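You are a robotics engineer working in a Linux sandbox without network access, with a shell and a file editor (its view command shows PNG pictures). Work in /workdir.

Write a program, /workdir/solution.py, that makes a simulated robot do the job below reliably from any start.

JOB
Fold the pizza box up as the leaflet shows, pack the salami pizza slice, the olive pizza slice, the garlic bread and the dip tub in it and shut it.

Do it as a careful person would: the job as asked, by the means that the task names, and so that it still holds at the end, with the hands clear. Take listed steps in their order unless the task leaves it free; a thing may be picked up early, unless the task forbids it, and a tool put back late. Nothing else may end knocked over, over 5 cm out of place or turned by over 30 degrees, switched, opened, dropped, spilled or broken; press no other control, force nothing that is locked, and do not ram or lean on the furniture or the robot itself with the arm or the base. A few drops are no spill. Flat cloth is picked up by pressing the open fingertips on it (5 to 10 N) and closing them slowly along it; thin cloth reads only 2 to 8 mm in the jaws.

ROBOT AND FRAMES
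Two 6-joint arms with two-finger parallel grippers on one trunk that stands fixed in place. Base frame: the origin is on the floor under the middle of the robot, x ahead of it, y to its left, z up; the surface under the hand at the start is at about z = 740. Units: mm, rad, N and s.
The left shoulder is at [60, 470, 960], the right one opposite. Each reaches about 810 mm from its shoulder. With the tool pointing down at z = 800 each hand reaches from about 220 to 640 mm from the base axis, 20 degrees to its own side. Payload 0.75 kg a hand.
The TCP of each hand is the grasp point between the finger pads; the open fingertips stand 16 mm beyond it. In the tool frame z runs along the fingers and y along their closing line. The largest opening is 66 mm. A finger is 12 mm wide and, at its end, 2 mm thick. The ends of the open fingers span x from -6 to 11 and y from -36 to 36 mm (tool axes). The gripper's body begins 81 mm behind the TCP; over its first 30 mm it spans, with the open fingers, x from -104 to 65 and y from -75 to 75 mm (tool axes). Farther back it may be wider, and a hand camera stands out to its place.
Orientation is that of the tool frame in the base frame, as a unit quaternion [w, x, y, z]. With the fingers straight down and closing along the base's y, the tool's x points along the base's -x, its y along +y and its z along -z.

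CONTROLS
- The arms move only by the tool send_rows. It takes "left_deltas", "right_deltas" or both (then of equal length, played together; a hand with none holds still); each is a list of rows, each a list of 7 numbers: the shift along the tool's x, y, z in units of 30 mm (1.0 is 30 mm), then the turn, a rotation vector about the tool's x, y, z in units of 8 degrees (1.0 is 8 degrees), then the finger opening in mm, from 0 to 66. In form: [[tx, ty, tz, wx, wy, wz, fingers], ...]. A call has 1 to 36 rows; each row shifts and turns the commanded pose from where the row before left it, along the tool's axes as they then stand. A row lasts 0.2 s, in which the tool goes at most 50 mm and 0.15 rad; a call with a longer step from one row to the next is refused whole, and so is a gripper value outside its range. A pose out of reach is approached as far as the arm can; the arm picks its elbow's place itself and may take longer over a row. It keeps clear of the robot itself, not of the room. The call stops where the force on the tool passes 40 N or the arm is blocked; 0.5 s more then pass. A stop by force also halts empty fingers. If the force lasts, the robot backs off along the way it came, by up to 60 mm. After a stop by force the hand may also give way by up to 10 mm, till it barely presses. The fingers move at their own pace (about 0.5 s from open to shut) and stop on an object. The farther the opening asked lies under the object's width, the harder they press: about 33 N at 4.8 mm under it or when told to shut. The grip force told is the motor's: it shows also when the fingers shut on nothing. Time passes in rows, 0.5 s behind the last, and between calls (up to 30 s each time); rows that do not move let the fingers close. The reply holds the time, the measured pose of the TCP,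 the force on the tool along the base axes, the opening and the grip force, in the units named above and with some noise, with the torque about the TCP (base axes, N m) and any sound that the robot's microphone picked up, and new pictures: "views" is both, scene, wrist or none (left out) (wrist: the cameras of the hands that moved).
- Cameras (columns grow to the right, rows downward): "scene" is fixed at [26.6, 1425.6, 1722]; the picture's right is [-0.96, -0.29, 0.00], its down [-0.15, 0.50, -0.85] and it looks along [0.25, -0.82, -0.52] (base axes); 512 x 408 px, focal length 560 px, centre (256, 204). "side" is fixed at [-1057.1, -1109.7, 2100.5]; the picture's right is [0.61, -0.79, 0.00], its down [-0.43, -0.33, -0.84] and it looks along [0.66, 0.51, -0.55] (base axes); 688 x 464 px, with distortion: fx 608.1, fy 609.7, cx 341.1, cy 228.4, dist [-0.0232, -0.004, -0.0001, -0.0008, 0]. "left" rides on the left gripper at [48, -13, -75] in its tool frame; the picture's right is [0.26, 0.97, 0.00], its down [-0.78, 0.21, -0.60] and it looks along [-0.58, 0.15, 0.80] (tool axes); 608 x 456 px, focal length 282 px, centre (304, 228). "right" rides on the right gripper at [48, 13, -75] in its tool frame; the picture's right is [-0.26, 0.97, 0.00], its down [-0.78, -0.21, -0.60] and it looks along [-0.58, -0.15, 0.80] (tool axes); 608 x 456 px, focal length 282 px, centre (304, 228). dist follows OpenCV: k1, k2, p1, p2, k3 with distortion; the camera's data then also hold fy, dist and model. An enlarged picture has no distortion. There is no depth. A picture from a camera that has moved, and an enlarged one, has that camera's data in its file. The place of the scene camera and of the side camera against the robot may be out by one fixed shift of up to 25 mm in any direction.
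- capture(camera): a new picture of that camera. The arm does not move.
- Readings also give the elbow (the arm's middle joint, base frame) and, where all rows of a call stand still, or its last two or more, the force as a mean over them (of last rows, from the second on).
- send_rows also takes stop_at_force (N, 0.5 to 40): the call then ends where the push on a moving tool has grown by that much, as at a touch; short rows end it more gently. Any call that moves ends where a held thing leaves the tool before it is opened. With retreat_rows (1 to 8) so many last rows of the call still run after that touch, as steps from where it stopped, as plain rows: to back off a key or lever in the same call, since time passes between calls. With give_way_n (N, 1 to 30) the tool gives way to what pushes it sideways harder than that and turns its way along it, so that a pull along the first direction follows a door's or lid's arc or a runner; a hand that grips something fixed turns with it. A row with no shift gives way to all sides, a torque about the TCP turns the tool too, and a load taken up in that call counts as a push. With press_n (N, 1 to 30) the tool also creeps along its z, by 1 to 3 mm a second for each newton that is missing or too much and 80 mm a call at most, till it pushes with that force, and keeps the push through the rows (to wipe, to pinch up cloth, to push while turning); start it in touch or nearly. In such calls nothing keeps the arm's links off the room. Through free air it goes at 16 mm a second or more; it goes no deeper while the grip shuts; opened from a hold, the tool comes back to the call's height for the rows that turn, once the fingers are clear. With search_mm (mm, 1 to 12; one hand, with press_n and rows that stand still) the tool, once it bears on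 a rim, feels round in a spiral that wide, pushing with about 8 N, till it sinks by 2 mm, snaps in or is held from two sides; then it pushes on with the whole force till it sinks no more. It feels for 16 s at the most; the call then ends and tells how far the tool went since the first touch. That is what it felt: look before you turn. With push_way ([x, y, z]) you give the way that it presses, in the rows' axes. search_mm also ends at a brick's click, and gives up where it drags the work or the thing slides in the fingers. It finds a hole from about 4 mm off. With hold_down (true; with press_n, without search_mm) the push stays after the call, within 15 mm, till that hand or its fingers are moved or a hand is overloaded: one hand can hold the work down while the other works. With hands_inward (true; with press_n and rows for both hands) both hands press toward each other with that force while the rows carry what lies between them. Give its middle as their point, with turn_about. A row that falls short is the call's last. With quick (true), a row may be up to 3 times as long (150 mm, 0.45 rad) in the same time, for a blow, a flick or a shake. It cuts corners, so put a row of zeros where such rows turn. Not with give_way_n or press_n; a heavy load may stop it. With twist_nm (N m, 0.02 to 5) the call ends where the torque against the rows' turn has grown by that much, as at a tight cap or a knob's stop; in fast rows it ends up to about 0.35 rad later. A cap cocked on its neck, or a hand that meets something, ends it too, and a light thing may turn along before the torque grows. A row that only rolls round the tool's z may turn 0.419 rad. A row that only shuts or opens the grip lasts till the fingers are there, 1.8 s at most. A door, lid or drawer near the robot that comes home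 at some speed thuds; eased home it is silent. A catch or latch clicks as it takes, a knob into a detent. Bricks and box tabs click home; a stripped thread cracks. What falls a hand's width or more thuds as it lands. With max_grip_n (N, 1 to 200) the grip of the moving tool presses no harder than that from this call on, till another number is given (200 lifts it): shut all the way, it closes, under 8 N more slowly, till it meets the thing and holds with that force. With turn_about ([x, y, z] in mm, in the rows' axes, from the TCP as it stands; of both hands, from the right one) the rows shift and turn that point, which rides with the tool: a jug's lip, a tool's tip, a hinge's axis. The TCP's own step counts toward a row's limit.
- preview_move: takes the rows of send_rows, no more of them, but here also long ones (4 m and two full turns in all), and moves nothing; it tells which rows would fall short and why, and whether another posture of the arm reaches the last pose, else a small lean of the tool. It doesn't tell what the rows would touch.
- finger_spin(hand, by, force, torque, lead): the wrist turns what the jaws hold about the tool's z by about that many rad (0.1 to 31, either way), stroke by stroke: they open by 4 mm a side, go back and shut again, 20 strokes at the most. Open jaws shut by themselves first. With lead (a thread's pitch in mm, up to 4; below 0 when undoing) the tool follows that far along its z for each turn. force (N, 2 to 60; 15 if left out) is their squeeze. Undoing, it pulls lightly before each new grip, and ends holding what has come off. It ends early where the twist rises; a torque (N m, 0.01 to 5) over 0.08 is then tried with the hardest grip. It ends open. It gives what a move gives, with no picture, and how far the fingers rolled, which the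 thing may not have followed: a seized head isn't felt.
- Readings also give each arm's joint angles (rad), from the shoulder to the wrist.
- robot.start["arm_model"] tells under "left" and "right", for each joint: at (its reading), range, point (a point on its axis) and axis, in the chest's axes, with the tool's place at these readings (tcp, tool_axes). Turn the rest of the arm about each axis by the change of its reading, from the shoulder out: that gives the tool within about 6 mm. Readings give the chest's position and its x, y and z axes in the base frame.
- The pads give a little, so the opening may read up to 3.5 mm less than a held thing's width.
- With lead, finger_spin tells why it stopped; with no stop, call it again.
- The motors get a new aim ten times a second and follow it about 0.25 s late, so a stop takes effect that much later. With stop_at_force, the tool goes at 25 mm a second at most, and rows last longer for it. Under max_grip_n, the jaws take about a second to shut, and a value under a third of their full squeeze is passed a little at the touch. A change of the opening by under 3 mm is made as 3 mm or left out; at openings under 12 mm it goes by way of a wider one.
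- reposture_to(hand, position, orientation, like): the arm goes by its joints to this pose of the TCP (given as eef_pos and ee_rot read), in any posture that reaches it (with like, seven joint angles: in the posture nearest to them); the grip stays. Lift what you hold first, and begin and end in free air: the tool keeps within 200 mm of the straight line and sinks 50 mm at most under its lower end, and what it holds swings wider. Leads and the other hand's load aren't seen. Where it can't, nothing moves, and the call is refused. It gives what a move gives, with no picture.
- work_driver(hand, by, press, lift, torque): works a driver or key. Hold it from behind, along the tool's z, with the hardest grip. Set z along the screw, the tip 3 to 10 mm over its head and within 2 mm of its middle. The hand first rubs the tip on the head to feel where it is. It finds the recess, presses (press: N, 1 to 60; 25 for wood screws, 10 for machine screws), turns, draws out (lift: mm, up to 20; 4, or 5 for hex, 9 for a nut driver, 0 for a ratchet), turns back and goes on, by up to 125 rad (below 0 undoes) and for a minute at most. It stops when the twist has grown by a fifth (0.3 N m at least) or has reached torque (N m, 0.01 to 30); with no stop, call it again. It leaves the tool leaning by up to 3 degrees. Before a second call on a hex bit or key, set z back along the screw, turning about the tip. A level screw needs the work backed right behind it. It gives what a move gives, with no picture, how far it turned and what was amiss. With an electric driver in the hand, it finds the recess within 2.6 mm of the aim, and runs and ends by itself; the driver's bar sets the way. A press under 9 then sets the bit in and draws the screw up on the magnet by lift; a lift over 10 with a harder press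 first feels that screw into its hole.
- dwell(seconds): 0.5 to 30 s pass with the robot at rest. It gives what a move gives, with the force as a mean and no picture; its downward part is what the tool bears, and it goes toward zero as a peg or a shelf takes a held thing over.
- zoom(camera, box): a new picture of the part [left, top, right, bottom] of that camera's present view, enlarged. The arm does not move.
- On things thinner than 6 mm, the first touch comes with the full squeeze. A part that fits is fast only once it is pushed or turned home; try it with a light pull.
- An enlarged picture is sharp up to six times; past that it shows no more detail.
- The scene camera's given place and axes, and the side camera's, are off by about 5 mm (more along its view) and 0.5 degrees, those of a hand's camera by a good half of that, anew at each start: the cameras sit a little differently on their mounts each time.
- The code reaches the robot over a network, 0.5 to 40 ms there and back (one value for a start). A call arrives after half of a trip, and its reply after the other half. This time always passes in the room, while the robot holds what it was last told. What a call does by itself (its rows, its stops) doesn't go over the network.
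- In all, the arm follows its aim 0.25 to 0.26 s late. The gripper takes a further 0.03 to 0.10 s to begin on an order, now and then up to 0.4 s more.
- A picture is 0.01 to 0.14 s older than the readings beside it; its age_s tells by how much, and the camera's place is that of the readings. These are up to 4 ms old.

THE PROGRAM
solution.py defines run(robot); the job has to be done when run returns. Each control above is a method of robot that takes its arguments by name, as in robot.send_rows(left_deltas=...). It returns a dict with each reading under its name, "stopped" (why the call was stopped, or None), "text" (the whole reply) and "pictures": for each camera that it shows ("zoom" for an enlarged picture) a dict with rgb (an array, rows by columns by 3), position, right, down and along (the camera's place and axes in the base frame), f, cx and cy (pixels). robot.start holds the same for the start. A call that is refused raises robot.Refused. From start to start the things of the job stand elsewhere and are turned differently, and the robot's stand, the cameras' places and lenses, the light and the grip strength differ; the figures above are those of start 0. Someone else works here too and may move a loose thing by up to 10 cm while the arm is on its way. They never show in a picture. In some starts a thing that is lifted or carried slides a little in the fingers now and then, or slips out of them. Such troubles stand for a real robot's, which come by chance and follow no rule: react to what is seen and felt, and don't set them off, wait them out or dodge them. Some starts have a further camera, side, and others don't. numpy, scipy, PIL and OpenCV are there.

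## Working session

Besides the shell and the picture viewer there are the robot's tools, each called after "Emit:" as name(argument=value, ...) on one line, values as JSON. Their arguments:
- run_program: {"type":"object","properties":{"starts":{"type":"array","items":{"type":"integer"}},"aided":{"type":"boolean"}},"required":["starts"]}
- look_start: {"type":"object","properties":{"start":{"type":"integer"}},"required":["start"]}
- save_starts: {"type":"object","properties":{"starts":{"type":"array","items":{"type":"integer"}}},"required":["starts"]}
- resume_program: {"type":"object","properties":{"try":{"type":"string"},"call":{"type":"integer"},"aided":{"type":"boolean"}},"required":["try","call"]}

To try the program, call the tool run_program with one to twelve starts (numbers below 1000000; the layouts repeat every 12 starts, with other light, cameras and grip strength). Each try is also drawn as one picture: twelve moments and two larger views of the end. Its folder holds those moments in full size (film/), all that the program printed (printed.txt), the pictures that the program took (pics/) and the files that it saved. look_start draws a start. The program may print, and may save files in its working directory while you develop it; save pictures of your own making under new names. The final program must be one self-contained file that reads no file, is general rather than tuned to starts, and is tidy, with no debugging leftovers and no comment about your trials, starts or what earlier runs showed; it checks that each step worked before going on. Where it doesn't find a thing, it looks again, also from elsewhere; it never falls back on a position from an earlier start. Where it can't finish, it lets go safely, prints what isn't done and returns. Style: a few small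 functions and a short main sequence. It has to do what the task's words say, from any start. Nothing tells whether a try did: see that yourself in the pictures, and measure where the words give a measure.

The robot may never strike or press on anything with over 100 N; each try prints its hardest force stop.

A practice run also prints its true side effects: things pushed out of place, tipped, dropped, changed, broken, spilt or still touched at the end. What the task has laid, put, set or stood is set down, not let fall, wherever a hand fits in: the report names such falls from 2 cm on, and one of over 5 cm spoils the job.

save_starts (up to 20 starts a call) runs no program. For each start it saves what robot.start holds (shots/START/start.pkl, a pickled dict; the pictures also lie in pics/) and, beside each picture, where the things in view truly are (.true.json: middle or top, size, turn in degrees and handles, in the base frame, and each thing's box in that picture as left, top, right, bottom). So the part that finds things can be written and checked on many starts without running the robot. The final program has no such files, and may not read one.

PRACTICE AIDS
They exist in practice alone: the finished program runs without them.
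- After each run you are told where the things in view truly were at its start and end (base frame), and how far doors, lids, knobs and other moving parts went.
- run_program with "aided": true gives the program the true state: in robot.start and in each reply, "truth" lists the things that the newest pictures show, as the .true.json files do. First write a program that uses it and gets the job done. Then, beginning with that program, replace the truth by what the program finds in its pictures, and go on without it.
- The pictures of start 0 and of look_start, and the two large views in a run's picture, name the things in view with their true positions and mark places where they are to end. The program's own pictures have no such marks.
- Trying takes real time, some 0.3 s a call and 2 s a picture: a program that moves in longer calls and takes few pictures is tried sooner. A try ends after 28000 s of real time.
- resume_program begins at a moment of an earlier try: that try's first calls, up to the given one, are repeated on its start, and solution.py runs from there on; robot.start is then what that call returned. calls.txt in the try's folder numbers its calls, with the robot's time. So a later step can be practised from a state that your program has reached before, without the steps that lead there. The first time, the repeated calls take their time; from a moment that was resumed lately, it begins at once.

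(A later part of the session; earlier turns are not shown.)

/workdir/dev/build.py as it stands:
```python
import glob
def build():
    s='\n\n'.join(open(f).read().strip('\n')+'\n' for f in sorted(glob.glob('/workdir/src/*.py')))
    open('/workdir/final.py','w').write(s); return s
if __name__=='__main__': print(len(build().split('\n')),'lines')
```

```bash
cd /workdir; ls; cat solution.py; wc -l src/*; cat src/g_food.py
```

```text
dev
final.py
pics
runs
shots
solution.py
src
start0
tmp
import sys; sys.path.insert(0,'/workdir/dev')
from harness import *
def run(robot):
    import harness
    b=harness.begin
    def begin(*a):
        l,r=b(*a); l.box.angles['near wing']=86; return l,r
    harness.begin=begin
    go(robot,5,7,'073_start0/s4.pkl',verbose=2)
  103 src/a_core.py
   66 src/b_model.py
  162 src/c_vision.py
  161 src/d_arm.py
  100 src/e_look.py
  301 src/f_fold.py
  170 src/g_food.py
  120 src/h_steps.py
 1183 total
# ---------------------------------------------------------------- the food

Food = namedtuple('Food', 'name top outline marks tint grips')


def oval(a, b, x=0, y=0):
    return np.array([(x + a * cos(t), y + b * sin(t)) for t in range(0, 360, 10)])


def soft(value, no, yes):
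    return np.clip((value - no) / (yes - no), 0, 1)


def red(r, g, b):
    return soft(np.log(r / g), .45, .7)


def black(r, g, b):
    return soft(r / cv2.dilate(r, np.ones((13, 13))), .75, .5) * soft(cv2.blur(np.log(r / b), (13, 13)), .4, .55)


def pale(r, g, b):
    return soft(np.log(r / g), .2, .12) * soft(np.log(r / b), .2, .32)


def green(r, g, b):
    return soft(np.log(g / r), .1, .3)


# A food's frame lies under its middle.  It is known by marks of one tint on its top; a grip is (x, y, closing line).
SLICE = np.array([(0, -41)] + [(82 * sin(t), 82 * cos(t) - 41) for t in range(-28, 29, 7)])
SLICE_GRIPS = [(0, 2, 0), (12, 18, 118), (-12, 18, 62)]
FOODS = [Food('salami pizza slice', 14, SLICE, [oval(9.5, 9.5, x, y) for x, y in ((-11, 9), (15.5, 11), (1, -13))],
              red, SLICE_GRIPS),
         Food('olive pizza slice', 14, SLICE, [oval(5.3, 5.3, x, y) for x, y in (
             (-17.5, 11), (-1, 14), (16, 12.5), (-7, -3), (8, -1.5), (0, -18.5))], black, SLICE_GRIPS),
         Food('garlic bread', 18, oval(39, 23), [oval(36, 20.5)], pale, [(0, 0, 90)]),
         Food('dip tub', 21, oval(23, 23), [oval(23, 23)], green, [(0, 0, line) for line in range(0, 180, 30)])]


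def stencil(food, yaw):
    """Weights, one to the mm, that give the share of tint on a food's marks less the share just around them."""
    marks = [np.int32((mark @ turn(Z, yaw)[:2, :2].T + 45) * 16) for mark in food.marks]
    on = cv2.resize(cv2.fillPoly(np.zeros((364, 364), 'f4'), [m + 6 for m in marks], 1, shift=2), (91, 91),
                    interpolation=cv2.INTER_AREA)
    around = cv2.dilate(on, cv2.getStructuringElement(cv2.MORPH_ELLIPSE, (9, 9))) - on
    return on / on.sum() - around / around.sum()


def spot(view, food, x, y, reach):
    """The food's pose in the robot's frame if the picture shows it within `reach` of (x, y), else None."""
    ground = BOARD if y > BOARD_EDGE else TABLE + CARD
    steps = np.arange(-reach - 45, reach + 46)
    plane = np.dstack([*np.meshgrid(x + steps, y + steps), np.full((len(steps),) * 2, ground + food.top)])
    tint = food.tint(*cv2.split(view.sample(view.rgb, view.project(apply(inv(view.camera), plane))) + 1e-3))

    def match(yaw):
        _, score, _, place = cv2.minMaxLoc(cv2.matchTemplate(tint, stencil(food, yaw), cv2.TM_CCORR))
        return score, yaw, *place

    yaw = max(map(match, range(0, 360, 10)))[1]
    score, yaw, column, row = max(map(match, range(yaw - 6, yaw + 7)))
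    spot.score = score
    return shift(x - reach + column, y - reach + row, ground) @ turn(Z, yaw) if score > .5 else None


def seek(arm, food):
    """Looks for a food from one place after another, and gives its pose in the robot's frame."""
    for place in [(440, 200, 240, 90), (280, 300, 260, 0), (460, 320, 230, 0), (440, 420, 240, -90),
                  (370, 130, 220, -90), (270, 120, 240, 0), (450, 160, 200, -30)]:
        visit(arm, *place)
        lies = spot(arm.look(), food, 470, 210, 290)
        if lies is not None:
            return lies
    raise NotDone(f'the {food.name} was not found')


def grips(food):
    """The tool's poses on a food, the most upright ones first."""
    leans = [(pitch, roll) for pitch in (0, 8, -8, 16, -16, 24, -24) for roll in (0, 6, -6)]
    ways = [(abs(pitch) + 3 * abs(roll) + 12 * (abs(x) > 0), x, y, line + flip, pitch, roll)
            for (x, y, line), flip, (pitch, roll) in product(food.grips, (0, 180), leans)]
    return [shift(x, y, 13) @ turn(Z, line) @ turn(X, pitch) @ turn(Y, roll) @ tool((0, 0, 0), -Z, X, TIP - 10 * Z)
            for _, x, y, line, pitch, roll in sorted(ways)]


def clear_of_walls(pose, gap):
    """Whether the fingers keep off the box's walls."""
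    fingers = apply(pose, [(x, side * (gap / 2 + 2 + depth / 3), TIP[2] - depth) for depth in range(0, 80, 5)
                           for x in (-3 - .38 * depth, 2, 7 + .33 * depth) for side in (-1, 1)])
    return not (abs(abs(fingers[fingers[:, 2] < 55, :2]).max(1) - 99) < 11).any()


def places(food, corners):
    """Poses for a food in the free corners of the box, those first that leave most room around it."""
    for corner in corners:
        found = []
        for yaw in range(0, 360, 15):
            outline = food.outline @ turn(Z, yaw)[:2, :2].T
            middle = corner - (outline.min(0) + outline.max(0)) / 2
            room = min(norm(outline + middle, axis=1).min(), 15) - np.ptp(outline, axis=0).max()
            found.append((room, shift(*middle, CARD) @ turn(Z, yaw)))
        yield from ((corner, pose) for _, pose in sorted(found, key=lambda f: -f[0]))


def way_in(start, end):
    """A food's poses on its way into the box: low over the board, higher only at the walls."""
    poses = [start] + between(start, end, 15)
    for pose in poses:
        yield shift(z=np.interp(abs(pose[:2, 3]).max(), (165, 205), (64, 42)) - pose[2, 3]) @ pose


def plan(arm, food, start, corners):
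    """A grip on the food at `start` with which the arm can lay it in a free corner; also that corner and pose."""
    for grip in grips(food):
        high = shift(z=80) @ start @ grip
        joints = arm.posture(high)[0]
        if clear_of_walls(start @ grip, OPEN) and arm.manages([high, start @ grip], joints):
            for corner, end in places(food, corners):
                way = (*way_in(start, end), end)
                if clear_of_walls(end @ grip, 60) and arm.manages([pose @ grip for pose in way], joints):
                    return grip, corner, end
    raise NotDone(f'the {food.name} is out of reach')


def inspect(arm, food, pose, grip):
    """Looks at a food from just behind a grip on it; gives its pose in the box's frame, or None."""
    arm.rise(85)
    arm.travel(pose @ grip @ shift(15, 0, -85), OPEN)
    lies = spot(arm.look(), food, *(arm.box.pose @ pose)[:2, 3], 100)
    return None if lies is None else inv(arm.box.pose) @ lies


def take(arm, pose):
    """Feels for the surface on both sides of a food and closes softly just over it; gives how far up that was."""
    arm.move(shift(z=35) @ pose, OPEN)
    arm.move(shift(z=4) @ pose, within=1.5)
    arm.press([(arm.aim, OPEN)] * 3, 3)
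    up = apply(arm.at, TIP)[2] - apply(pose, TIP)[2] + 3
    arm.move(shift(z=up + 12) @ pose)
    if up > 8:
        return None
    arm.move(shift(z=up) @ pose, within=1.5)
    arm.grip(0, 4)
    return up if 25 < arm.opening < OPEN - 2 else None


def pack(arm, food, corners):
    """Lays a food in one of the free corners of the box, and gives that corner."""
    start = None
    for _ in range(8):
        if start is None:
            start = inv(arm.box.pose) @ seek(arm, food)
        grip, corner, end = plan(arm, food, start, corners)
        expected, start = start, inspect(arm, food, start, grip)
        if start is None or norm((start - expected)[:2, 3]) > 15:
            continue
        grip, corner, end = plan(arm, food, start, corners)
        up = take(arm, start @ grip)
        if up is not None:
            way = [shift(z=up) @ start, *way_in(start, end)]
            if bring(arm, [pose @ grip for pose in way], 25):
                arm.move(shift(z=12) @ end @ grip, within=2)
                arm.move(shift(z=-.5) @ end @ grip, within=1.5)
                start = end
        arm.grip(min(max(arm.opening, 40) + 10, OPEN))
        start = inspect(arm, food, start, grip)
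        if start is not None and abs(apply(start, np.c_[food.outline, 0 * food.outline[:, 0]]) - 2 * Y).max() < 86:
            return corner
    raise NotDone(f'the {food.name} could not be laid in the box')
```

```bash
cd /workdir; cat src/d_arm.py src/h_steps.py; cat dev/harness.py
```

```text
# ---------------------------------------------------------------- the arms

JOINTS = [0, 1, 3, 4, 5, 6]
SLACK = np.radians([.17, .95, .48, .14, .3, .23])       # by how much friction holds each joint back
PLAY = np.array([.05, .05, .4, .1, .1, .15])


class Arm:
    """One arm and its camera.  It takes and tells poses in the box's frame."""

    def __init__(self, robot, name, box):
        model, chest = robot.start['arm_model'][name], np.array(robot.start['chest position'])
        self.robot, self.name, self.box = robot, name, box
        self.zero, self.limits = np.array(model['at'])[JOINTS], np.array(model['range'])[JOINTS].T
        self.pivots, self.axes = np.array(model['point'])[JOINTS] + chest, unit(np.array(model['axis'])[JOINTS])
        self.home = frame(Rotation.from_matrix(np.transpose(model['tool_axes'])).as_matrix(), model['tcp'] + chest)
        self.errors = np.zeros(18)      # of the joints' readings, the arm's base and the camera's mount
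        self.gap, self.clicks = OPEN, 0
        self.read(robot.start)
        self.mount = inv(self.reading) @ camera_frame(robot.start['pictures'][name])
        self.start_afresh()

    def read(self, reply):
        w, x, y, z = reply[self.name + '_ee_rot']
        self.reading = frame(Rotation.from_quat([x, y, z, w]).as_matrix(), reply[self.name + '_eef_pos'])
        self.joints = self.solve(self.reading, np.array(reply[self.name + '_joint angles'])[JOINTS])[0]
        self.opening = reply[self.name + '_finger_gap']
        self.clicks += reply['text'].count('click')
        return reply

    def start_afresh(self):
        self.aimed, self.sent, self.lag, self.target = self.joints, self.joints, np.zeros(6), self.pose(self.joints)

    def chain(self, joints):
        """The tool's pose at these joint readings, and how it moves with each of them."""
        T, pivots, axes = np.eye(4), [], []
        turns = Rotation.from_rotvec(self.axes * (joints - self.zero)[:, None]).as_matrix()
        for R, pivot, axis in zip(turns, self.pivots, self.axes):
            pivots.append(apply(T, pivot))
            axes.append(T[:3, :3] @ axis)
            T = T @ frame(R, pivot - R @ pivot)
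        T = T @ self.home
        return T, np.c_[np.cross(axes, T[:3, 3] - pivots), 200 * np.array(axes)].T

    def solve(self, T, joints):
        """The joint readings for a tool pose, found from a guess, and how far they fall short."""
        for _ in range(40):
            now, J = self.chain(joints)
            miss = np.r_[T[:3, 3] - now[:3, 3], 200 * np.radians(rotation_vector(T @ inv(now)))]
            if norm(miss) < .02:
                break
            step = np.linalg.solve(J.T @ J + 4 * np.eye(6), J.T @ miss)
            joints = np.clip(joints + step * min(1, .4 / abs(step).max()), *self.limits)
        return joints, norm(miss)

    def base(self):
        return shift(*self.pivots[1]) @ nudge(self.errors[6:12]) @ shift(*-self.pivots[1])

    def pose(self, joints):
        """Where the tool truly is, in the robot's frame."""
        return self.base() @ self.chain(joints + np.radians(self.errors[:6]))[0]

    def camera(self, joints):
        return self.pose(joints) @ nudge(self.errors[12:]) @ self.mount

    def reach(self, pose, guess):
        offsets = np.radians(self.errors[:6])
        joints, miss = self.solve(inv(self.base()) @ self.box.pose @ pose, guess + offsets)
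        return joints - offsets, miss

    def posture(self, pose):
        """The joints for a pose, elbow up and wrist down, and how far they fall short."""
        x, y, _ = apply(self.box.pose @ pose, TIP) - self.pivots[1]
        waist = np.arctan2(y, x) * self.axes[0, 2]
        found = [self.reach(pose, np.array([waist, .3, 1.4, 0, 1.3, roll])) for roll in (0, -2, 2)]
        return min(found, key=lambda f: f[1] + .1 * abs(f[0][3]) + .01 * abs(f[0][5]))

    def manages(self, poses, joints):
        """Whether the arm can follow these poses from a posture, with some play left in each joint."""
        for pose in poses:
            joints, miss = self.reach(pose, joints)
            if miss > .5 or (np.minimum(joints - self.limits[0], self.limits[1] - joints) < PLAY).any():
                return False
        return True

    @property
    def aim(self):
        return inv(self.box.pose) @ self.target

    @property
    def at(self):
        return inv(self.box.pose) @ self.pose(self.joints)

    def rows(self, path, pressing):
        """Rows for send_rows; each joint is sent ahead by its slack, on the side that it is moving to."""
        rows, last = [], self.chain(self.sent)[0]
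        for pose, self.gap in path:
            joints = self.reach(pose, self.aimed)[0]
            if not pressing:
                self.lag = np.clip(self.lag + (joints - self.aimed) / np.radians(.12), -1, 1)
            self.aimed, self.sent, self.target = joints, joints + SLACK * self.lag, self.box.pose @ pose
            for step in between(last, self.chain(self.sent)[0], 44, 8):
                rows.append([*(six(inv(last) @ step) / np.repeat([30, 8], 3)).tolist(), float(self.gap)])
                last = step
        return rows

    def follow(self, path, **options):
        """Plays a list of (pose, opening) and tells whether the arm got through it."""
        rows = self.rows(path, 'press_n' in options)
        for k in range(0, len(rows), 36):
            reply = self.read(self.robot.send_rows(**{self.name + '_deltas': rows[k:k + 36]}, **options))
            if reply['stopped'] or 'out of reach' in reply['text']:
                self.start_afresh()
                return False
        return True

    def press(self, path, force, way=-Z, **options):
        return self.follow(path, press_n=force, push_way=(unit(way) @ self.aim[:3, :3]).tolist(), **options)

    def grip(self, gap, force=200):
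        return self.follow([(self.aim, gap)] * 2, max_grip_n=force)

    def glide(self, poses, gap):
        """Follows poses through free air, where the readings tell what the motors were last sent."""
        before = self.joints
        if not self.follow([(pose, self.gap if gap is None else gap) for pose in poses]):
            return False
        moved = (abs(self.lag) > .99) & (abs(self.joints - before) > np.radians(.3))
        self.aimed, self.sent = self.joints, np.where(moved, self.joints + SLACK * self.lag, self.sent)
        self.lag = np.clip((self.sent - self.joints) / SLACK, -1, 1)
        return True

    def move(self, pose, gap=None, within=8):
        """Goes straight to a pose, and tells whether the fingertips came that near to it."""
        for _ in range(3):
            self.glide(between(self.aim, pose), gap)
            if norm(apply(self.at, TIP) - apply(pose, TIP)) < within:
                return True
        return False

    def rise(self, height=90, gap=None):
        lift = height - apply(self.aim, TIP)[2]
        if lift > 10:
            self.move(shift(z=lift) @ self.aim, gap, within=15)

    def travel(self, pose, gap=None):
        """Goes to a pose, the fingertips on a straight line and the wrist turning as its joints allow."""
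        goal, end = self.posture(pose)[0], apply(pose, TIP)
        for _ in range(3):
            start, path = apply(self.aim, TIP), []
            for t in ramp(0, 1, int(max(norm(end - start) / 30, norm(goal - self.aimed) / .12)) + 1):
                R = (inv(self.box.pose) @ self.pose(self.aimed + t * (goal - self.aimed)))[:3, :3]
                path.append(frame(R, start + t * (end - start) - R @ TIP))
            if self.glide(path, gap):
                return

    def wait(self, seconds):
        self.read(self.robot.dwell(seconds=seconds))

    def look(self):
        return View(self.robot.capture(camera=self.name)['pictures'][self.name], self.camera(self.joints))
# ---------------------------------------------------------------- the job

def park(arm):
    visit(arm, 370, 330 if arm.name == 'left' else -440, 260, 0)


def lay_out(left, right):
    survey(right, [(290, y, 310, 0) for y in (-190, -60, -330)], 1, 260, 60)
    drag(right, 465, -170)
    survey(right, [(300, -130, 190, 0), (400, -110, 130, 80), (380, -380, 140, -80), (430, -230, 150, 10, (-.3, 0)),
                   (380, -150, 120, -70, (0, .5)), (330, -300, 150, 60, (.3, -.3))], 6)
    park(right)
    survey(left, [(330, 30, 220, -60), (340, 40, 130, -100), (370, 20, 130, -10, (0, -.6)),
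                  (340, 0, 120, -90, (.2, -.6)), (300, -10, 170, -10)], 5)
    park(left)


def fold_sides(left, right):
    fold(right, FAR_SIDE, 85, lambda: drag(right, 465, -170))
    fold(right, NEAR_SIDE, 85, lambda: carry(right, 406, -160, side=-1))


def fold_ears(left, right):
    for u, place, x in ((1, (398, -160), -50), (-1, (362, -180), 30)):
        carry(right, *place)
        pin(left, x, -190, (0, .9, -1), X, 12)
        for v in (1, -1):
            turn_ear(right, u, v)
        left.rise(120)
    park(left)


def fold_front(left, right):
    fold(right, WALL_TOP, 24, lambda: carry(right, 365, -178))
    carry(right, 385, -75)
    pin(right, 0, 0, (0, -.8, -1), -Y, 14)
    rolled = roll_over(left)
    park(right)
    if not (rolled and click_home(left)):
        raise NotDone('the tabs of the front wall did not click in')
    left.box.angles |= {'front': 89.5, 'wall top': 80, 'inner wall': 100, 'near front ear': 90, 'far front ear': 90,
                        'near side': 89, 'far side': 89}
    park(left)


def fold_lid(left, right):
    fold(right, NEAR_WING, 84, lambda: carry(right, 402, 10))
    fold(right, FAR_WING, 84, lambda: carry(right, 400, 10))
    fold(right, LID_FLAP, 80, lambda: carry(right, 395, -5), most=162)
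    carry(right, 385, 25)
    right.travel(leaning(LID_FLAP, -40, 130, 0))
    pin(left, -20, 10, (0, .8, -1), X, 14)
    sweep(right, LID_FLAP)


def raise_back(left, right):
    lift_back(right)
    park(left)
    carry(right, 345, 30)
    park(right)


def pack_food(left, right):
    corners = [(41, -39), (-41, -39), (41, 43), (-41, 43)]
    for food in FOODS:
        hover(left, tool((0, -130, 170), -Z, -X))
        corners.remove(pack(left, food, corners))


def shut_lid(left, right):
    box, hold = left.box, tool((20, -98, 27), -Z, -Y)
    for _ in range(3):
        slope = box.angles['back'] + box.angles['lid'] - 6
        if slope < 110:
            hover(left, tool((0, -130, 170), -Z, -X))
            left.travel(shift(z=55) @ hold, 34)
            left.move(hold, within=2)
            left.grip(0)
        start = lid_pose(slope) @ shift(y=-25)
        right.rise(min(apply(start, TIP)[2] + 110, 290))
        hover(right, tool((0, apply(start, TIP)[1], min(apply(start, TIP)[2] + 130, 290)), -Z, X))
        right.travel(shift(z=50) @ start, 0)
        right.move(start, within=3)
        if slope < 110:
            push_lid(right, slope, 120)
            left.grip(34)
            left.rise(70)
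            left.move(shift(0, -130, 110) @ hold)
        if push_lid(right, max(slope, 120), 181):
            right.press([(right.aim, 0)] * 5, 8)
            right.wait(3)
        right.rise(230)
        park(left)
        right.wait(10)
        options = [{'back': min(.87 * slope, 90), 'lid': slope - min(.87 * slope, 90)} for slope in (60, 100, 130, 160, 180)]
        hover(right, tool((90, 40, 220), -Z, -Y), options)
        if box.angles['back'] + box.angles['lid'] > 175:
            park(right)
            return
    raise NotDone('the lid does not stay shut')


STEPS = [('laying the blank out', lay_out), ('folding the sides up', fold_sides), ('turning the ears in', fold_ears),
         ('rolling the front wall', fold_front), ('folding up the flaps of the lid', fold_lid),
         ('raising the back wall', raise_back), ('packing the food', pack_food), ('shutting the lid', shut_lid)]


def run(robot):
    box = SimpleNamespace(pose=on_table(400, -130), angles=dict.fromkeys(PANELS, 0.))
    left, right = Arm(robot, 'left', box), Arm(robot, 'right', box)
    for k, (_, step) in enumerate(STEPS):
        try:
            step(left, right)
        except (NotDone, robot.Refused) as reason:
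            for arm in (left, right):
                arm.start_afresh()
                arm.grip(min(arm.opening + 20, OPEN))
                arm.rise(150)
            print(f'Stopped because {reason}. Not done:', ', '.join(name for name, _ in STEPS[k:]))
            return
"""dev: runs final.py's steps with logging against the truth, saves/restores state"""
import sys,pickle,time,types,traceback,numpy as np
sys.path.insert(0,'/workdir/dev')
from build import build
from exp import boxframe,Logged
from steps import NAMES
F=types.ModuleType('final'); sys.modules['final']=F
SRC=build(); exec(compile(SRC,'/workdir/final.py','exec'),F.__dict__)
np.set_printoptions(precision=1,suppress=True,linewidth=170)
REN={'top':'wall top','inner':'inner wall','flap':'lid flap'}
S=types.SimpleNamespace(B=None,ang={},E={},log=[],robot=None,things={},verbose=1,shots=0)
def short(n): return ''.join(w[0] for w in n.split())+('' if ' ' in n else n[1:3])
def out(*a,end='\n'):
    print(*a,end=end)
def note(r):
    if r.get('truth'):
        S.B=boxframe(r,S.B)
        for t in r['truth']:
            if 'now' in t: n=NAMES[t['name'][10:]]; S.ang[REN.get(n,n)]=t['now']
            else: S.things[t['name']]=t
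class Spy(Logged):
    def __getattr__(s,k):
        f=getattr(s._r,k)
        def g(**kw):
            r=f(**kw); s.n+=1; note(r)
            if k=='capture' and kw['camera'] in ('left','right'): S.shots+=1; S.pos=r['pictures'][kw['camera']]['position']
            if k=='capture' and S.verbose>5:
                from kin import reading
                h=kw['camera']; out('creep',F.six(F.inv(reading(s.last,h))@F.camera_frame(r['pictures'][h])@F.inv(F.inv(reading(s.start,h))@F.camera_frame(s.start['pictures'][h]))).round(2)*10,end=' ')
            if k!='capture': s.last=r
            odd=[l[:70] for l in r['text'].split('\n') if not l.startswith(('t:','left_','right_','chest','left joints','right joints','stops so far','picture','Picture')) and l.strip()]
            if odd and k!='capture' and S.verbose: out(f' >>{s.n}',odd[:2],end=' ')
            return r
        return g
def wrap(name,after):
    f=getattr(F,name)
    def g(*a,**k):
        r=f(*a,**k); after(r,*a,**k); return r
    setattr(F,name,g)
def where(B): return f'({B[0,3]:.0f},{B[1,3]:.0f},{np.degrees(np.arctan2(B[1,0],B[0,0]))%360:.0f})'
def after_locate(r,view,box,options,*a,**k):
    if S.robot is None: return
    S.fit=r; S.log.append(dict(call=S.robot.n,shot=S.shots-1,pos=S.pos,camera=view.camera,guess=box,options=options,a=a,k=k,fit=r,B=S.B,ang=dict(S.ang)))
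    if r is None: out(f' NOFIT@{S.robot.n}',end=' ')
def after_survey(r,arm,*a,**k):
    if S.B is not None: S.E[arm.name]=S.B@F.inv(arm.box.pose)
    if S.verbose>1: out(arm.name,'cal',arm.errors,arm.mount[:3,3],where(arm.box.pose),S.B is not None and where(S.B))
def after_sight(r,arm,options=({},),*a,**k):
    if not r: return
    txt=' '.join(f'{short(c)}={arm.box.angles[c]:.0f}'+(f'/{S.ang.get(c,0):.0f}' if S.B is not None else '') for c in options[0])
    if S.B is not None and arm.name in S.E:
        p=F.apply(arm.at,F.TIP)*(1,1,0); e=F.apply(F.inv(S.B)@S.E[arm.name]@arm.box.pose,p)-p
        if S.verbose>1 or np.abs(e).max()>4: txt+=' e'+','.join(f'{x:.0f}' for x in e)
    if S.verbose>1 or S.fit.misses>.15*S.fit.hits: txt+=f' h{S.fit.hits}-{S.fit.misses}'
    if txt and S.verbose: out(f'[{txt.strip()}]',end=' ')
wrap('locate',after_locate); wrap('survey',after_survey); wrap('sight',after_sight)
def watch(name):
    f=getattr(F,name)
    def g(arm,flap,*a,**k):
        S.flap=flap; S.first=True
        if S.verbose>1: out('\n'+name[:2],end=' ')
        try: return f(arm,flap,*a,**k)
        finally: S.flap=None
    setattr(F,name,g)
S.flap=None; watch('wedge'); watch('overbend')
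def spy_follow(arm,path,**k):
    ok=follow0(arm,path,**k); fl=S.flap
    if fl and S.verbose>1 and S.B is not None and ('max_grip_n' in k and ('press_n' in k or path[-1][1]==0) or S.verbose>2 and 'press_n' in k):
        T=F.inv(fl.edge)@F.inv(S.B)@S.E[arm.name]@arm.pose(arm.joints); p=F.apply(T,F.TIP-fl.way*arm.opening/2*F.Y); o=F.apply(T,F.TIP+fl.way*arm.opening/2*F.Y)
        out(f"<{S.ang[fl.crease]:.0f} g{arm.opening:.0f}/{S.robot.last[arm.name+'_grip_force']:.0f} t{np.degrees(np.arcsin(T[0,2])):.1f} {p[0]:.0f},{p[2]:.1f} o{o[2]:.1f}>",end='')
    return ok
follow0=F.Arm.follow; F.Arm.follow=spy_follow
def state(): return ' '.join(f'{short(n)}={v:.0f}' for n,v in S.ang.items() if abs(v)>2)
def tell(name,names=None):
    def after(r,*a,**k):
        if S.verbose: out(f"\n{name}@{S.robot.n}",'' if r is None else r,where(S.B) if S.B is not None else '',' '.join(f'{S.ang.get(n,0):.0f}' for n in names or ()),end=' ')
    wrap(name,after)
FR=['front','wall top','inner wall','near side','far side','near front ear','far front ear']
tell('roll_over',FR); tell('click_home',FR); tell('turn_ear',[n for n in F.PANELS if 'ear' in n.split()]); tell('lift_back',['back','lid'])
def rel(name):
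    t=S.things.get(name)
    if not t or S.B is None: return ''
    p=F.apply(F.inv(S.B),t['centre']); return f"({p[0]:.0f},{p[1]:.0f},{t['centre'][2]-740-t['size'][2]/2:.0f} y{(t['yaw']-np.degrees(np.arctan2(S.B[1,0],S.B[0,0]))+180)%360-180:.0f} t{t['tilt']})"
def after_plan(r,arm,food,start,corners):
    S.food=food.name; g,c,e=r; S.plan=f"p{np.degrees(np.arcsin(g[2,0])):.0f} r{np.degrees(np.arcsin(g[2,1])):.0f} x{F.apply(g,F.TIP-10*F.Z)[0]:.0f} to({e[0,3]:.0f},{e[1,3]:.0f} y{F.six(e)[5]:.0f})"
wrap('plan',after_plan)
wrap('take',lambda r,arm,pose: out(f"\n{S.food[:3]}@{S.robot.n} {S.plan} up={r if r is None else round(r,1)} g{arm.opening:.0f}/{S.robot.last['left_grip_force']:.0f}",rel(S.food),end=' '))
wrap('bring',lambda r,arm,poses,w: out(f"bring {r} g{arm.opening:.0f}",rel(S.food) if w else f"{S.ang.get('back',0):.0f}+{S.ang.get('lid',0):.0f} {where(S.B) if S.B is not None else ''}",end=' '))
wrap('inspect',lambda r,arm,food,*a: out(f"[{F.spot.score:.2f}",'none' if r is None else f'{r[0,3]:.0f},{r[1,3]:.0f} y{F.six(r)[5]:.0f}',rel(food.name)+']',end=' '))
wrap('seek',lambda r,arm,food: out(f"seek@{S.robot.n} {F.spot.score:.2f}",end=' '))
S.food=''
def save(tag,left,right):
    for a in (left,right): a.robot=None
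    pickle.dump((left,right,S.B,S.ang,S.E,S.things,S.robot.n),open(f'{tag}.pkl','wb'))
    for a in (left,right): a.robot=S.robot
    out(f'\n== {tag} @{S.robot.n}',where(S.B) if S.B is not None else where(left.box.pose),' '.join(f'{short(n)}={v:.0f}' for n,v in S.ang.items() if abs(v)>2))
def begin(robot,state=None,verbose=1):
    S.verbose=verbose; open('final_used.py','w').write(SRC)
    if state:
        left,right,S.B,S.ang,S.E,S.things,n=pickle.load(open('/workdir/runs/'+state,'rb')); S.robot=left.robot=right.robot=Spy(robot,n)
    else:
        S.robot=Spy(robot); box=F.SimpleNamespace(pose=F.on_table(400,-130),angles=dict.fromkeys(F.PANELS,0.))
        left,right=F.Arm(S.robot,'left',box),F.Arm(S.robot,'right',box)
    note(robot.start); return left,right
def go(robot,first=0,last=99,state=None,verbose=1,then=None):
    left,right=begin(robot,state,verbose); t=time.time()
    try:
        for k,(name,step) in list(enumerate(F.STEPS))[first:last+1]:
            step(left,right); save(f's{k}',left,right)
        if then: then(left,right)
    except F.NotDone as e: out('\nNOT DONE:',e); save('fail',left,right)
    except Exception: out(traceback.format_exc()[-700:])
    finally:
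        pickle.dump(S.log,open('log.pkl','wb')); out(f'{time.time()-t:.0f}s')
```

```bash
cd /workdir; cat src/a_core.py src/b_model.py src/e_look.py
```

```text
"""Folds the pizza box as the leaflet shows, packs the four foods in it and shuts it.

Lengths are in mm and angles in degrees, except for the joints (rad).  The box's frame has its origin under the
middle of its floor, x toward the robot ("near"), y toward the lid ("back") and z up.
"""
from collections import namedtuple
from itertools import product
from types import SimpleNamespace

import cv2
import numpy as np
from numpy.linalg import inv, norm
from scipy.optimize import least_squares
from scipy.spatial.transform import Rotation

TABLE = 740
BOARD = 752                 # top of the board that the food lies on
TABLE_EDGE = 265            # nearer to the robot than this there may be no table
BOARD_EDGE = 150            # farther to the left than this the board with the food may lie
CARD = 3                    # thickness of the card
OPEN = 66                   # widest opening of the fingers
TIP = (2, 0, 18)            # the end of the shut fingers, in the tool's frame
X, Y, Z = np.eye(3)


class NotDone(Exception):
    """A step could not be finished."""


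# ---------------------------------------------------------------- frames

def sin(degrees):
    return np.sin(np.radians(degrees))


def cos(degrees):
    return np.cos(np.radians(degrees))


def unit(v):
    return np.asarray(v, float) / norm(v, axis=-1, keepdims=True)


def rotation(vector):
    return Rotation.from_rotvec(vector, degrees=True).as_matrix()


def rotation_vector(T):
    return Rotation.from_matrix(T[:3, :3]).as_rotvec(degrees=True)


def frame(axes, origin):
    T = np.eye(4)
    T[:3, :3], T[:3, 3] = axes, origin
    return T


def shift(x=0, y=0, z=0):
    return frame(np.eye(3), (x, y, z))


def turn(axis, degrees, point=(0, 0, 0)):
    R = rotation(unit(axis) * degrees)
    return frame(R, point - R @ point)


def nudge(d):
    """The frame of a shift and a rotation vector, given as six numbers."""
    return frame(rotation(d[3:]), d[:3])


def six(T):
    return np.r_[T[:3, 3], rotation_vector(T)]


def apply(T, points):
    return np.asarray(points, float) @ T[:3, :3].T + T[:3, 3]


def on_table(x, y, yaw=180):
    return shift(x, y, TABLE) @ turn(Z, yaw)


def tool(place, along, closing, at=TIP):
    """The tool's pose with its point `at` on `place` and the fingers pointing `along`."""
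    z = unit(along)
    y = unit(closing - z * (z @ closing))
    R = np.c_[np.cross(y, z), y, z]
    return frame(R, place - R @ at)


def between(A, B, step=20, degrees=6):
    """Poses that take the fingertips straight from A to B."""
    a, b, spin = apply(A, TIP), apply(B, TIP), rotation_vector(inv(A) @ B)
    n = int(max(norm(b - a) / step, norm(spin) / degrees)) + 1
    turned = [(t, A[:3, :3] @ rotation(spin * t)) for t in ramp(0, 1, n)]
    return [frame(R, a + t * (b - a) - R @ TIP) for t, R in turned]


def ramp(start, end, n):
    return np.linspace(start, end, n + 1)[1:]


# ---------------------------------------------------------------- the shape of the box

def mirrored(half):
    return [(-x, y) for x, y in half[::-1]]


def make_panels():
    """For each panel of the flat blank: the panel it hangs on, a point and the axis of its crease, and its outline."""
    halves = {'floor': (None, (0, 0), X, [(96.5, -101.7), (96.5, 101.7)]),
              'front': ('floor', (0, -101.7), -X, [(98.2, -151.1), (98.2, -101.7)]),
              'wall top': ('front', (0, -149.6), -X, [(94.2, -156.4), (94.2, -151.1)]),
              'inner wall': ('wall top', (0, -156.4), -X,
                             [(36, -204), (38, -207.2), (68, -207.2), (70, -204), (90.8, -204), (94, -156.4)]),
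              'back': ('floor', (0, 101.7), X, [(96.8, 101.7), (96.8, 151.3)]),
              'lid': ('back', (0, 149.8), X, [(93.3, 151.3), (93.3, 344.5)]),
              'lid flap': ('lid', (0, 343), X, [(87.8, 344.5), (76, 383.5)])}
    panels = {name: (*hinge, half + mirrored(half)) for name, (*hinge, half) in halves.items()}
    side = [(96.5, -99.7), (144.8, -99.7), (144.8, 99.7), (96.5, 99.7)]
    front_ear = [(100.5, -159.5), (132.8, -159.5), (142.8, -139.5), (142.8, -99.7), (100.5, -99.7)]
    back_ear = [(100.5, 99.7), (142.8, 99.7), (142.8, 135), (132.8, 153.7), (100.5, 153.7)]
    wing = [(93.3, 156), (102, 159), (111.8, 166), (122, 181), (132.4, 200), (132.4, 321.7), (93.3, 337)]
    for s, end, place in ((1, 'near', list), (-1, 'far', mirrored)):
        panels[end + ' side'] = ('floor', (s * 96.5, 0), -s * Y, place(side))
        panels[end + ' front ear'] = (end + ' side', (0, -98.2), -X, place(front_ear))
        panels[end + ' back ear'] = (end + ' side', (0, 98.2), X, place(back_ear))
        panels[end + ' wing'] = ('lid', (s * 91.7, 0), -s * Y, place(wing))
    return panels


def make_rims():
    """Points along the edges of both faces of each panel: place, direction and the panel's number."""
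    rims = []
    for k, (*_, outline) in enumerate(PANELS.values()):
        for a, b in zip(np.array(outline), np.roll(outline, -1, 0)):
            n = int(norm(b - a) / 5)
            rims += [(*(a + (b - a) * (i + .5) / n), z, *unit(b - a), 0, k) for i in range(n) for z in (0, CARD)]
    rims = np.array(rims)
    return rims[:, :3], rims[:, 3:6], rims[:, 6].astype(int)


def make_sheet():
    """A map of the flat blank, two cells to the mm: bit k is set where panel k lies."""
    sheet = np.zeros((1600, 1600), np.int32)
    for k, (*_, outline) in enumerate(PANELS.values()):
        sheet |= cv2.fillPoly(np.zeros_like(sheet), [np.int32(np.array(outline) * 2 + 800.5)], 1 << k)
    return sheet


def panel_frames(angles):
    """Where each panel of the flat blank has gone when the creases are bent by these angles."""
    frames = {None: np.eye(4)}
    for name, (parent, point, axis, _) in PANELS.items():
        frames[name] = frames[parent] @ turn(axis, angles[name], (*point, CARD / 2))
    return {name: frames[name] for name in PANELS}


def hangs_on(name):
    return [] if name is None else [name] + hangs_on(PANELS[name][0])


PANELS = make_panels()
RIM_POINTS, RIM_DIRECTIONS, RIM_PANELS = make_rims()
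SHEET = make_sheet()
MOVED_BY = np.array([[crease in hangs_on(name) for crease in PANELS] for name in PANELS])


# ---------------------------------------------------------------- knowing where the box and the hands are

ERROR_SPREAD = np.array([1, .4, .4, 2, 2, 3, 4, 4, 3, .2, .2, .2, .4, .4, .4, .3, .3, .3])
ANY_ANGLE = (0, 15, 30, 45, 60, 75, 90, 105)


def camera_place(view, mount):
    """Where the camera sits on the hand, from the sharp corners of the two open fingertips in its picture."""
    rays, corners = [], [(7, OPEN / 2, 16), (7, -OPEN / 2, 16)]
    for corner in corners:
        edges = corner + np.array([(0, 0, 0), (-10, 0, 0), (3, 4 * np.sign(corner[1]), -10)])
        tip, *beside = view.project(apply(inv(mount), edges))
        window = tip + np.stack(np.meshgrid(*[np.arange(-28, 28, .25)] * 2), -1)
        red = view.sample(view.rgb[..., 0], window)
        finger = window[red < np.percentile(red, (5, 80)) @ (.55, .45)]
        pixel = finger[(finger @ unit(tip - beside).sum(0)).argmax()]
        rays.append(mount[:3, :3] @ unit([*(pixel - view.centre), view.f]))
    across = [np.eye(3) - np.outer(ray, ray) for ray in rays]
    return np.linalg.solve(sum(across), sum(A @ corner for A, corner in zip(across, corners)))


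def calibrate(arm, sightings):
    """Finds the errors of the arm's readings, and the box's place, that best explain several sightings of it."""
    data, guess = [], arm.box.pose
    for joints, view, fit in sightings:
        seen = inv(view.camera) @ fit.box
        wobble = np.array([six(inv(seen) @ nudge(d) @ seen) for d in np.diag([.4, .4, .4, .1, .1, .1])])
        data.append((joints, seen, np.linalg.cholesky(inv(inv(fit.weight + np.eye(6) / 100) + wobble.T @ wobble))))

    def misfit(x):
        arm.errors, arm.box.pose = x[:18] * ERROR_SPREAD, guess @ shift(*x[18:20]) @ turn(Z, x[20])
        return np.concatenate([x[:18]] + [six(inv(arm.camera(q) @ seen) @ arm.box.pose) @ W for q, seen, W in data])

    misfit(least_squares(misfit, np.r_[arm.errors / ERROR_SPREAD, 0, 0, 0], loss='soft_l1', f_scale=3).x)
    arm.target = arm.pose(arm.aimed)


def laid_flat(pose):
    return on_table(*pose[:2, 3], np.degrees(np.arctan2(pose[1, 0], pose[0, 0])))


def visit(arm, x, y, height, heading, lean=(0, 0)):
    """Takes the open hand to a place over the table, in the robot's frame, with its camera facing `heading`."""
    pose = tool((x, y, TABLE + height), (*lean, -1), np.array([-sin(heading), cos(heading), 0]))
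    arm.rise(min(height, 110))
    arm.travel(inv(arm.box.pose) @ pose, OPEN)


def survey(arm, views, enough, reach=80, swing=10):
    """Visits places to look at the flat blank from, till `enough` of them have shown it."""
    sightings, places = [], []
    for place in views:
        visit(arm, *place)
        view = arm.look()
        fit = locate(view, arm.box.pose, [arm.box.angles], reach, swing, sure=False)
        if fit:
            places.append(camera_place(view, arm.mount))
            sightings.append((arm.joints, view, fit))
            arm.box.pose, arm.mount[:3, 3] = laid_flat(fit.box), np.median(places, 0)
            calibrate(arm, sightings)
        if len(sightings) == enough:
            return
    if len(sightings) < enough / 2:
        raise NotDone('the blank was not found')


def sight(arm, options=({},), reach=40, swing=8):
    """Looks for the box near where it was, notes its pose and the creases that were in doubt, and tells if it could."""
    box = arm.box
    fit = locate(arm.look(), laid_flat(box.pose), [box.angles | option for option in options], reach, swing)
    if fit:
        box.pose = fit.box
        box.angles |= {crease: fit.angles[crease] for crease in options[0]}
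    return fit is not None


def find_box(arm, options=({},)):
    """Looks for the box from high up, from one place after another."""
    x, y = arm.box.pose[:2, 3]
    views = {'right': [(x - 90, y - 60, 260, 0), (x - 40, y - 160, 240, 50), (x - 90, y - 20, 200, -50)],
             'left': [(x - 30, max(y + 200, 40), 220, -90), (x - 80, max(y + 160, 40), 260, -40)]}
    for view in views[arm.name]:
        visit(arm, *view)
        if sight(arm, options, 130, 30):
            return
    raise NotDone('the box was lost from sight')


def hover(arm, pose, options=({},), reach=40, swing=8):
    """Takes the hand to a pose over the box and makes sure of the box from there, if need be from higher up."""
    for again in (False, True, True):
        arm.rise(min(apply(pose, TIP)[2], 80))
        arm.travel(pose, OPEN)
        if not sight(arm, options, reach, swing):
            if again:
                return
            find_box(arm, options)
        if norm(apply(arm.aim, TIP) - apply(pose, TIP)) < 30:
            return
    arm.travel(pose)
```

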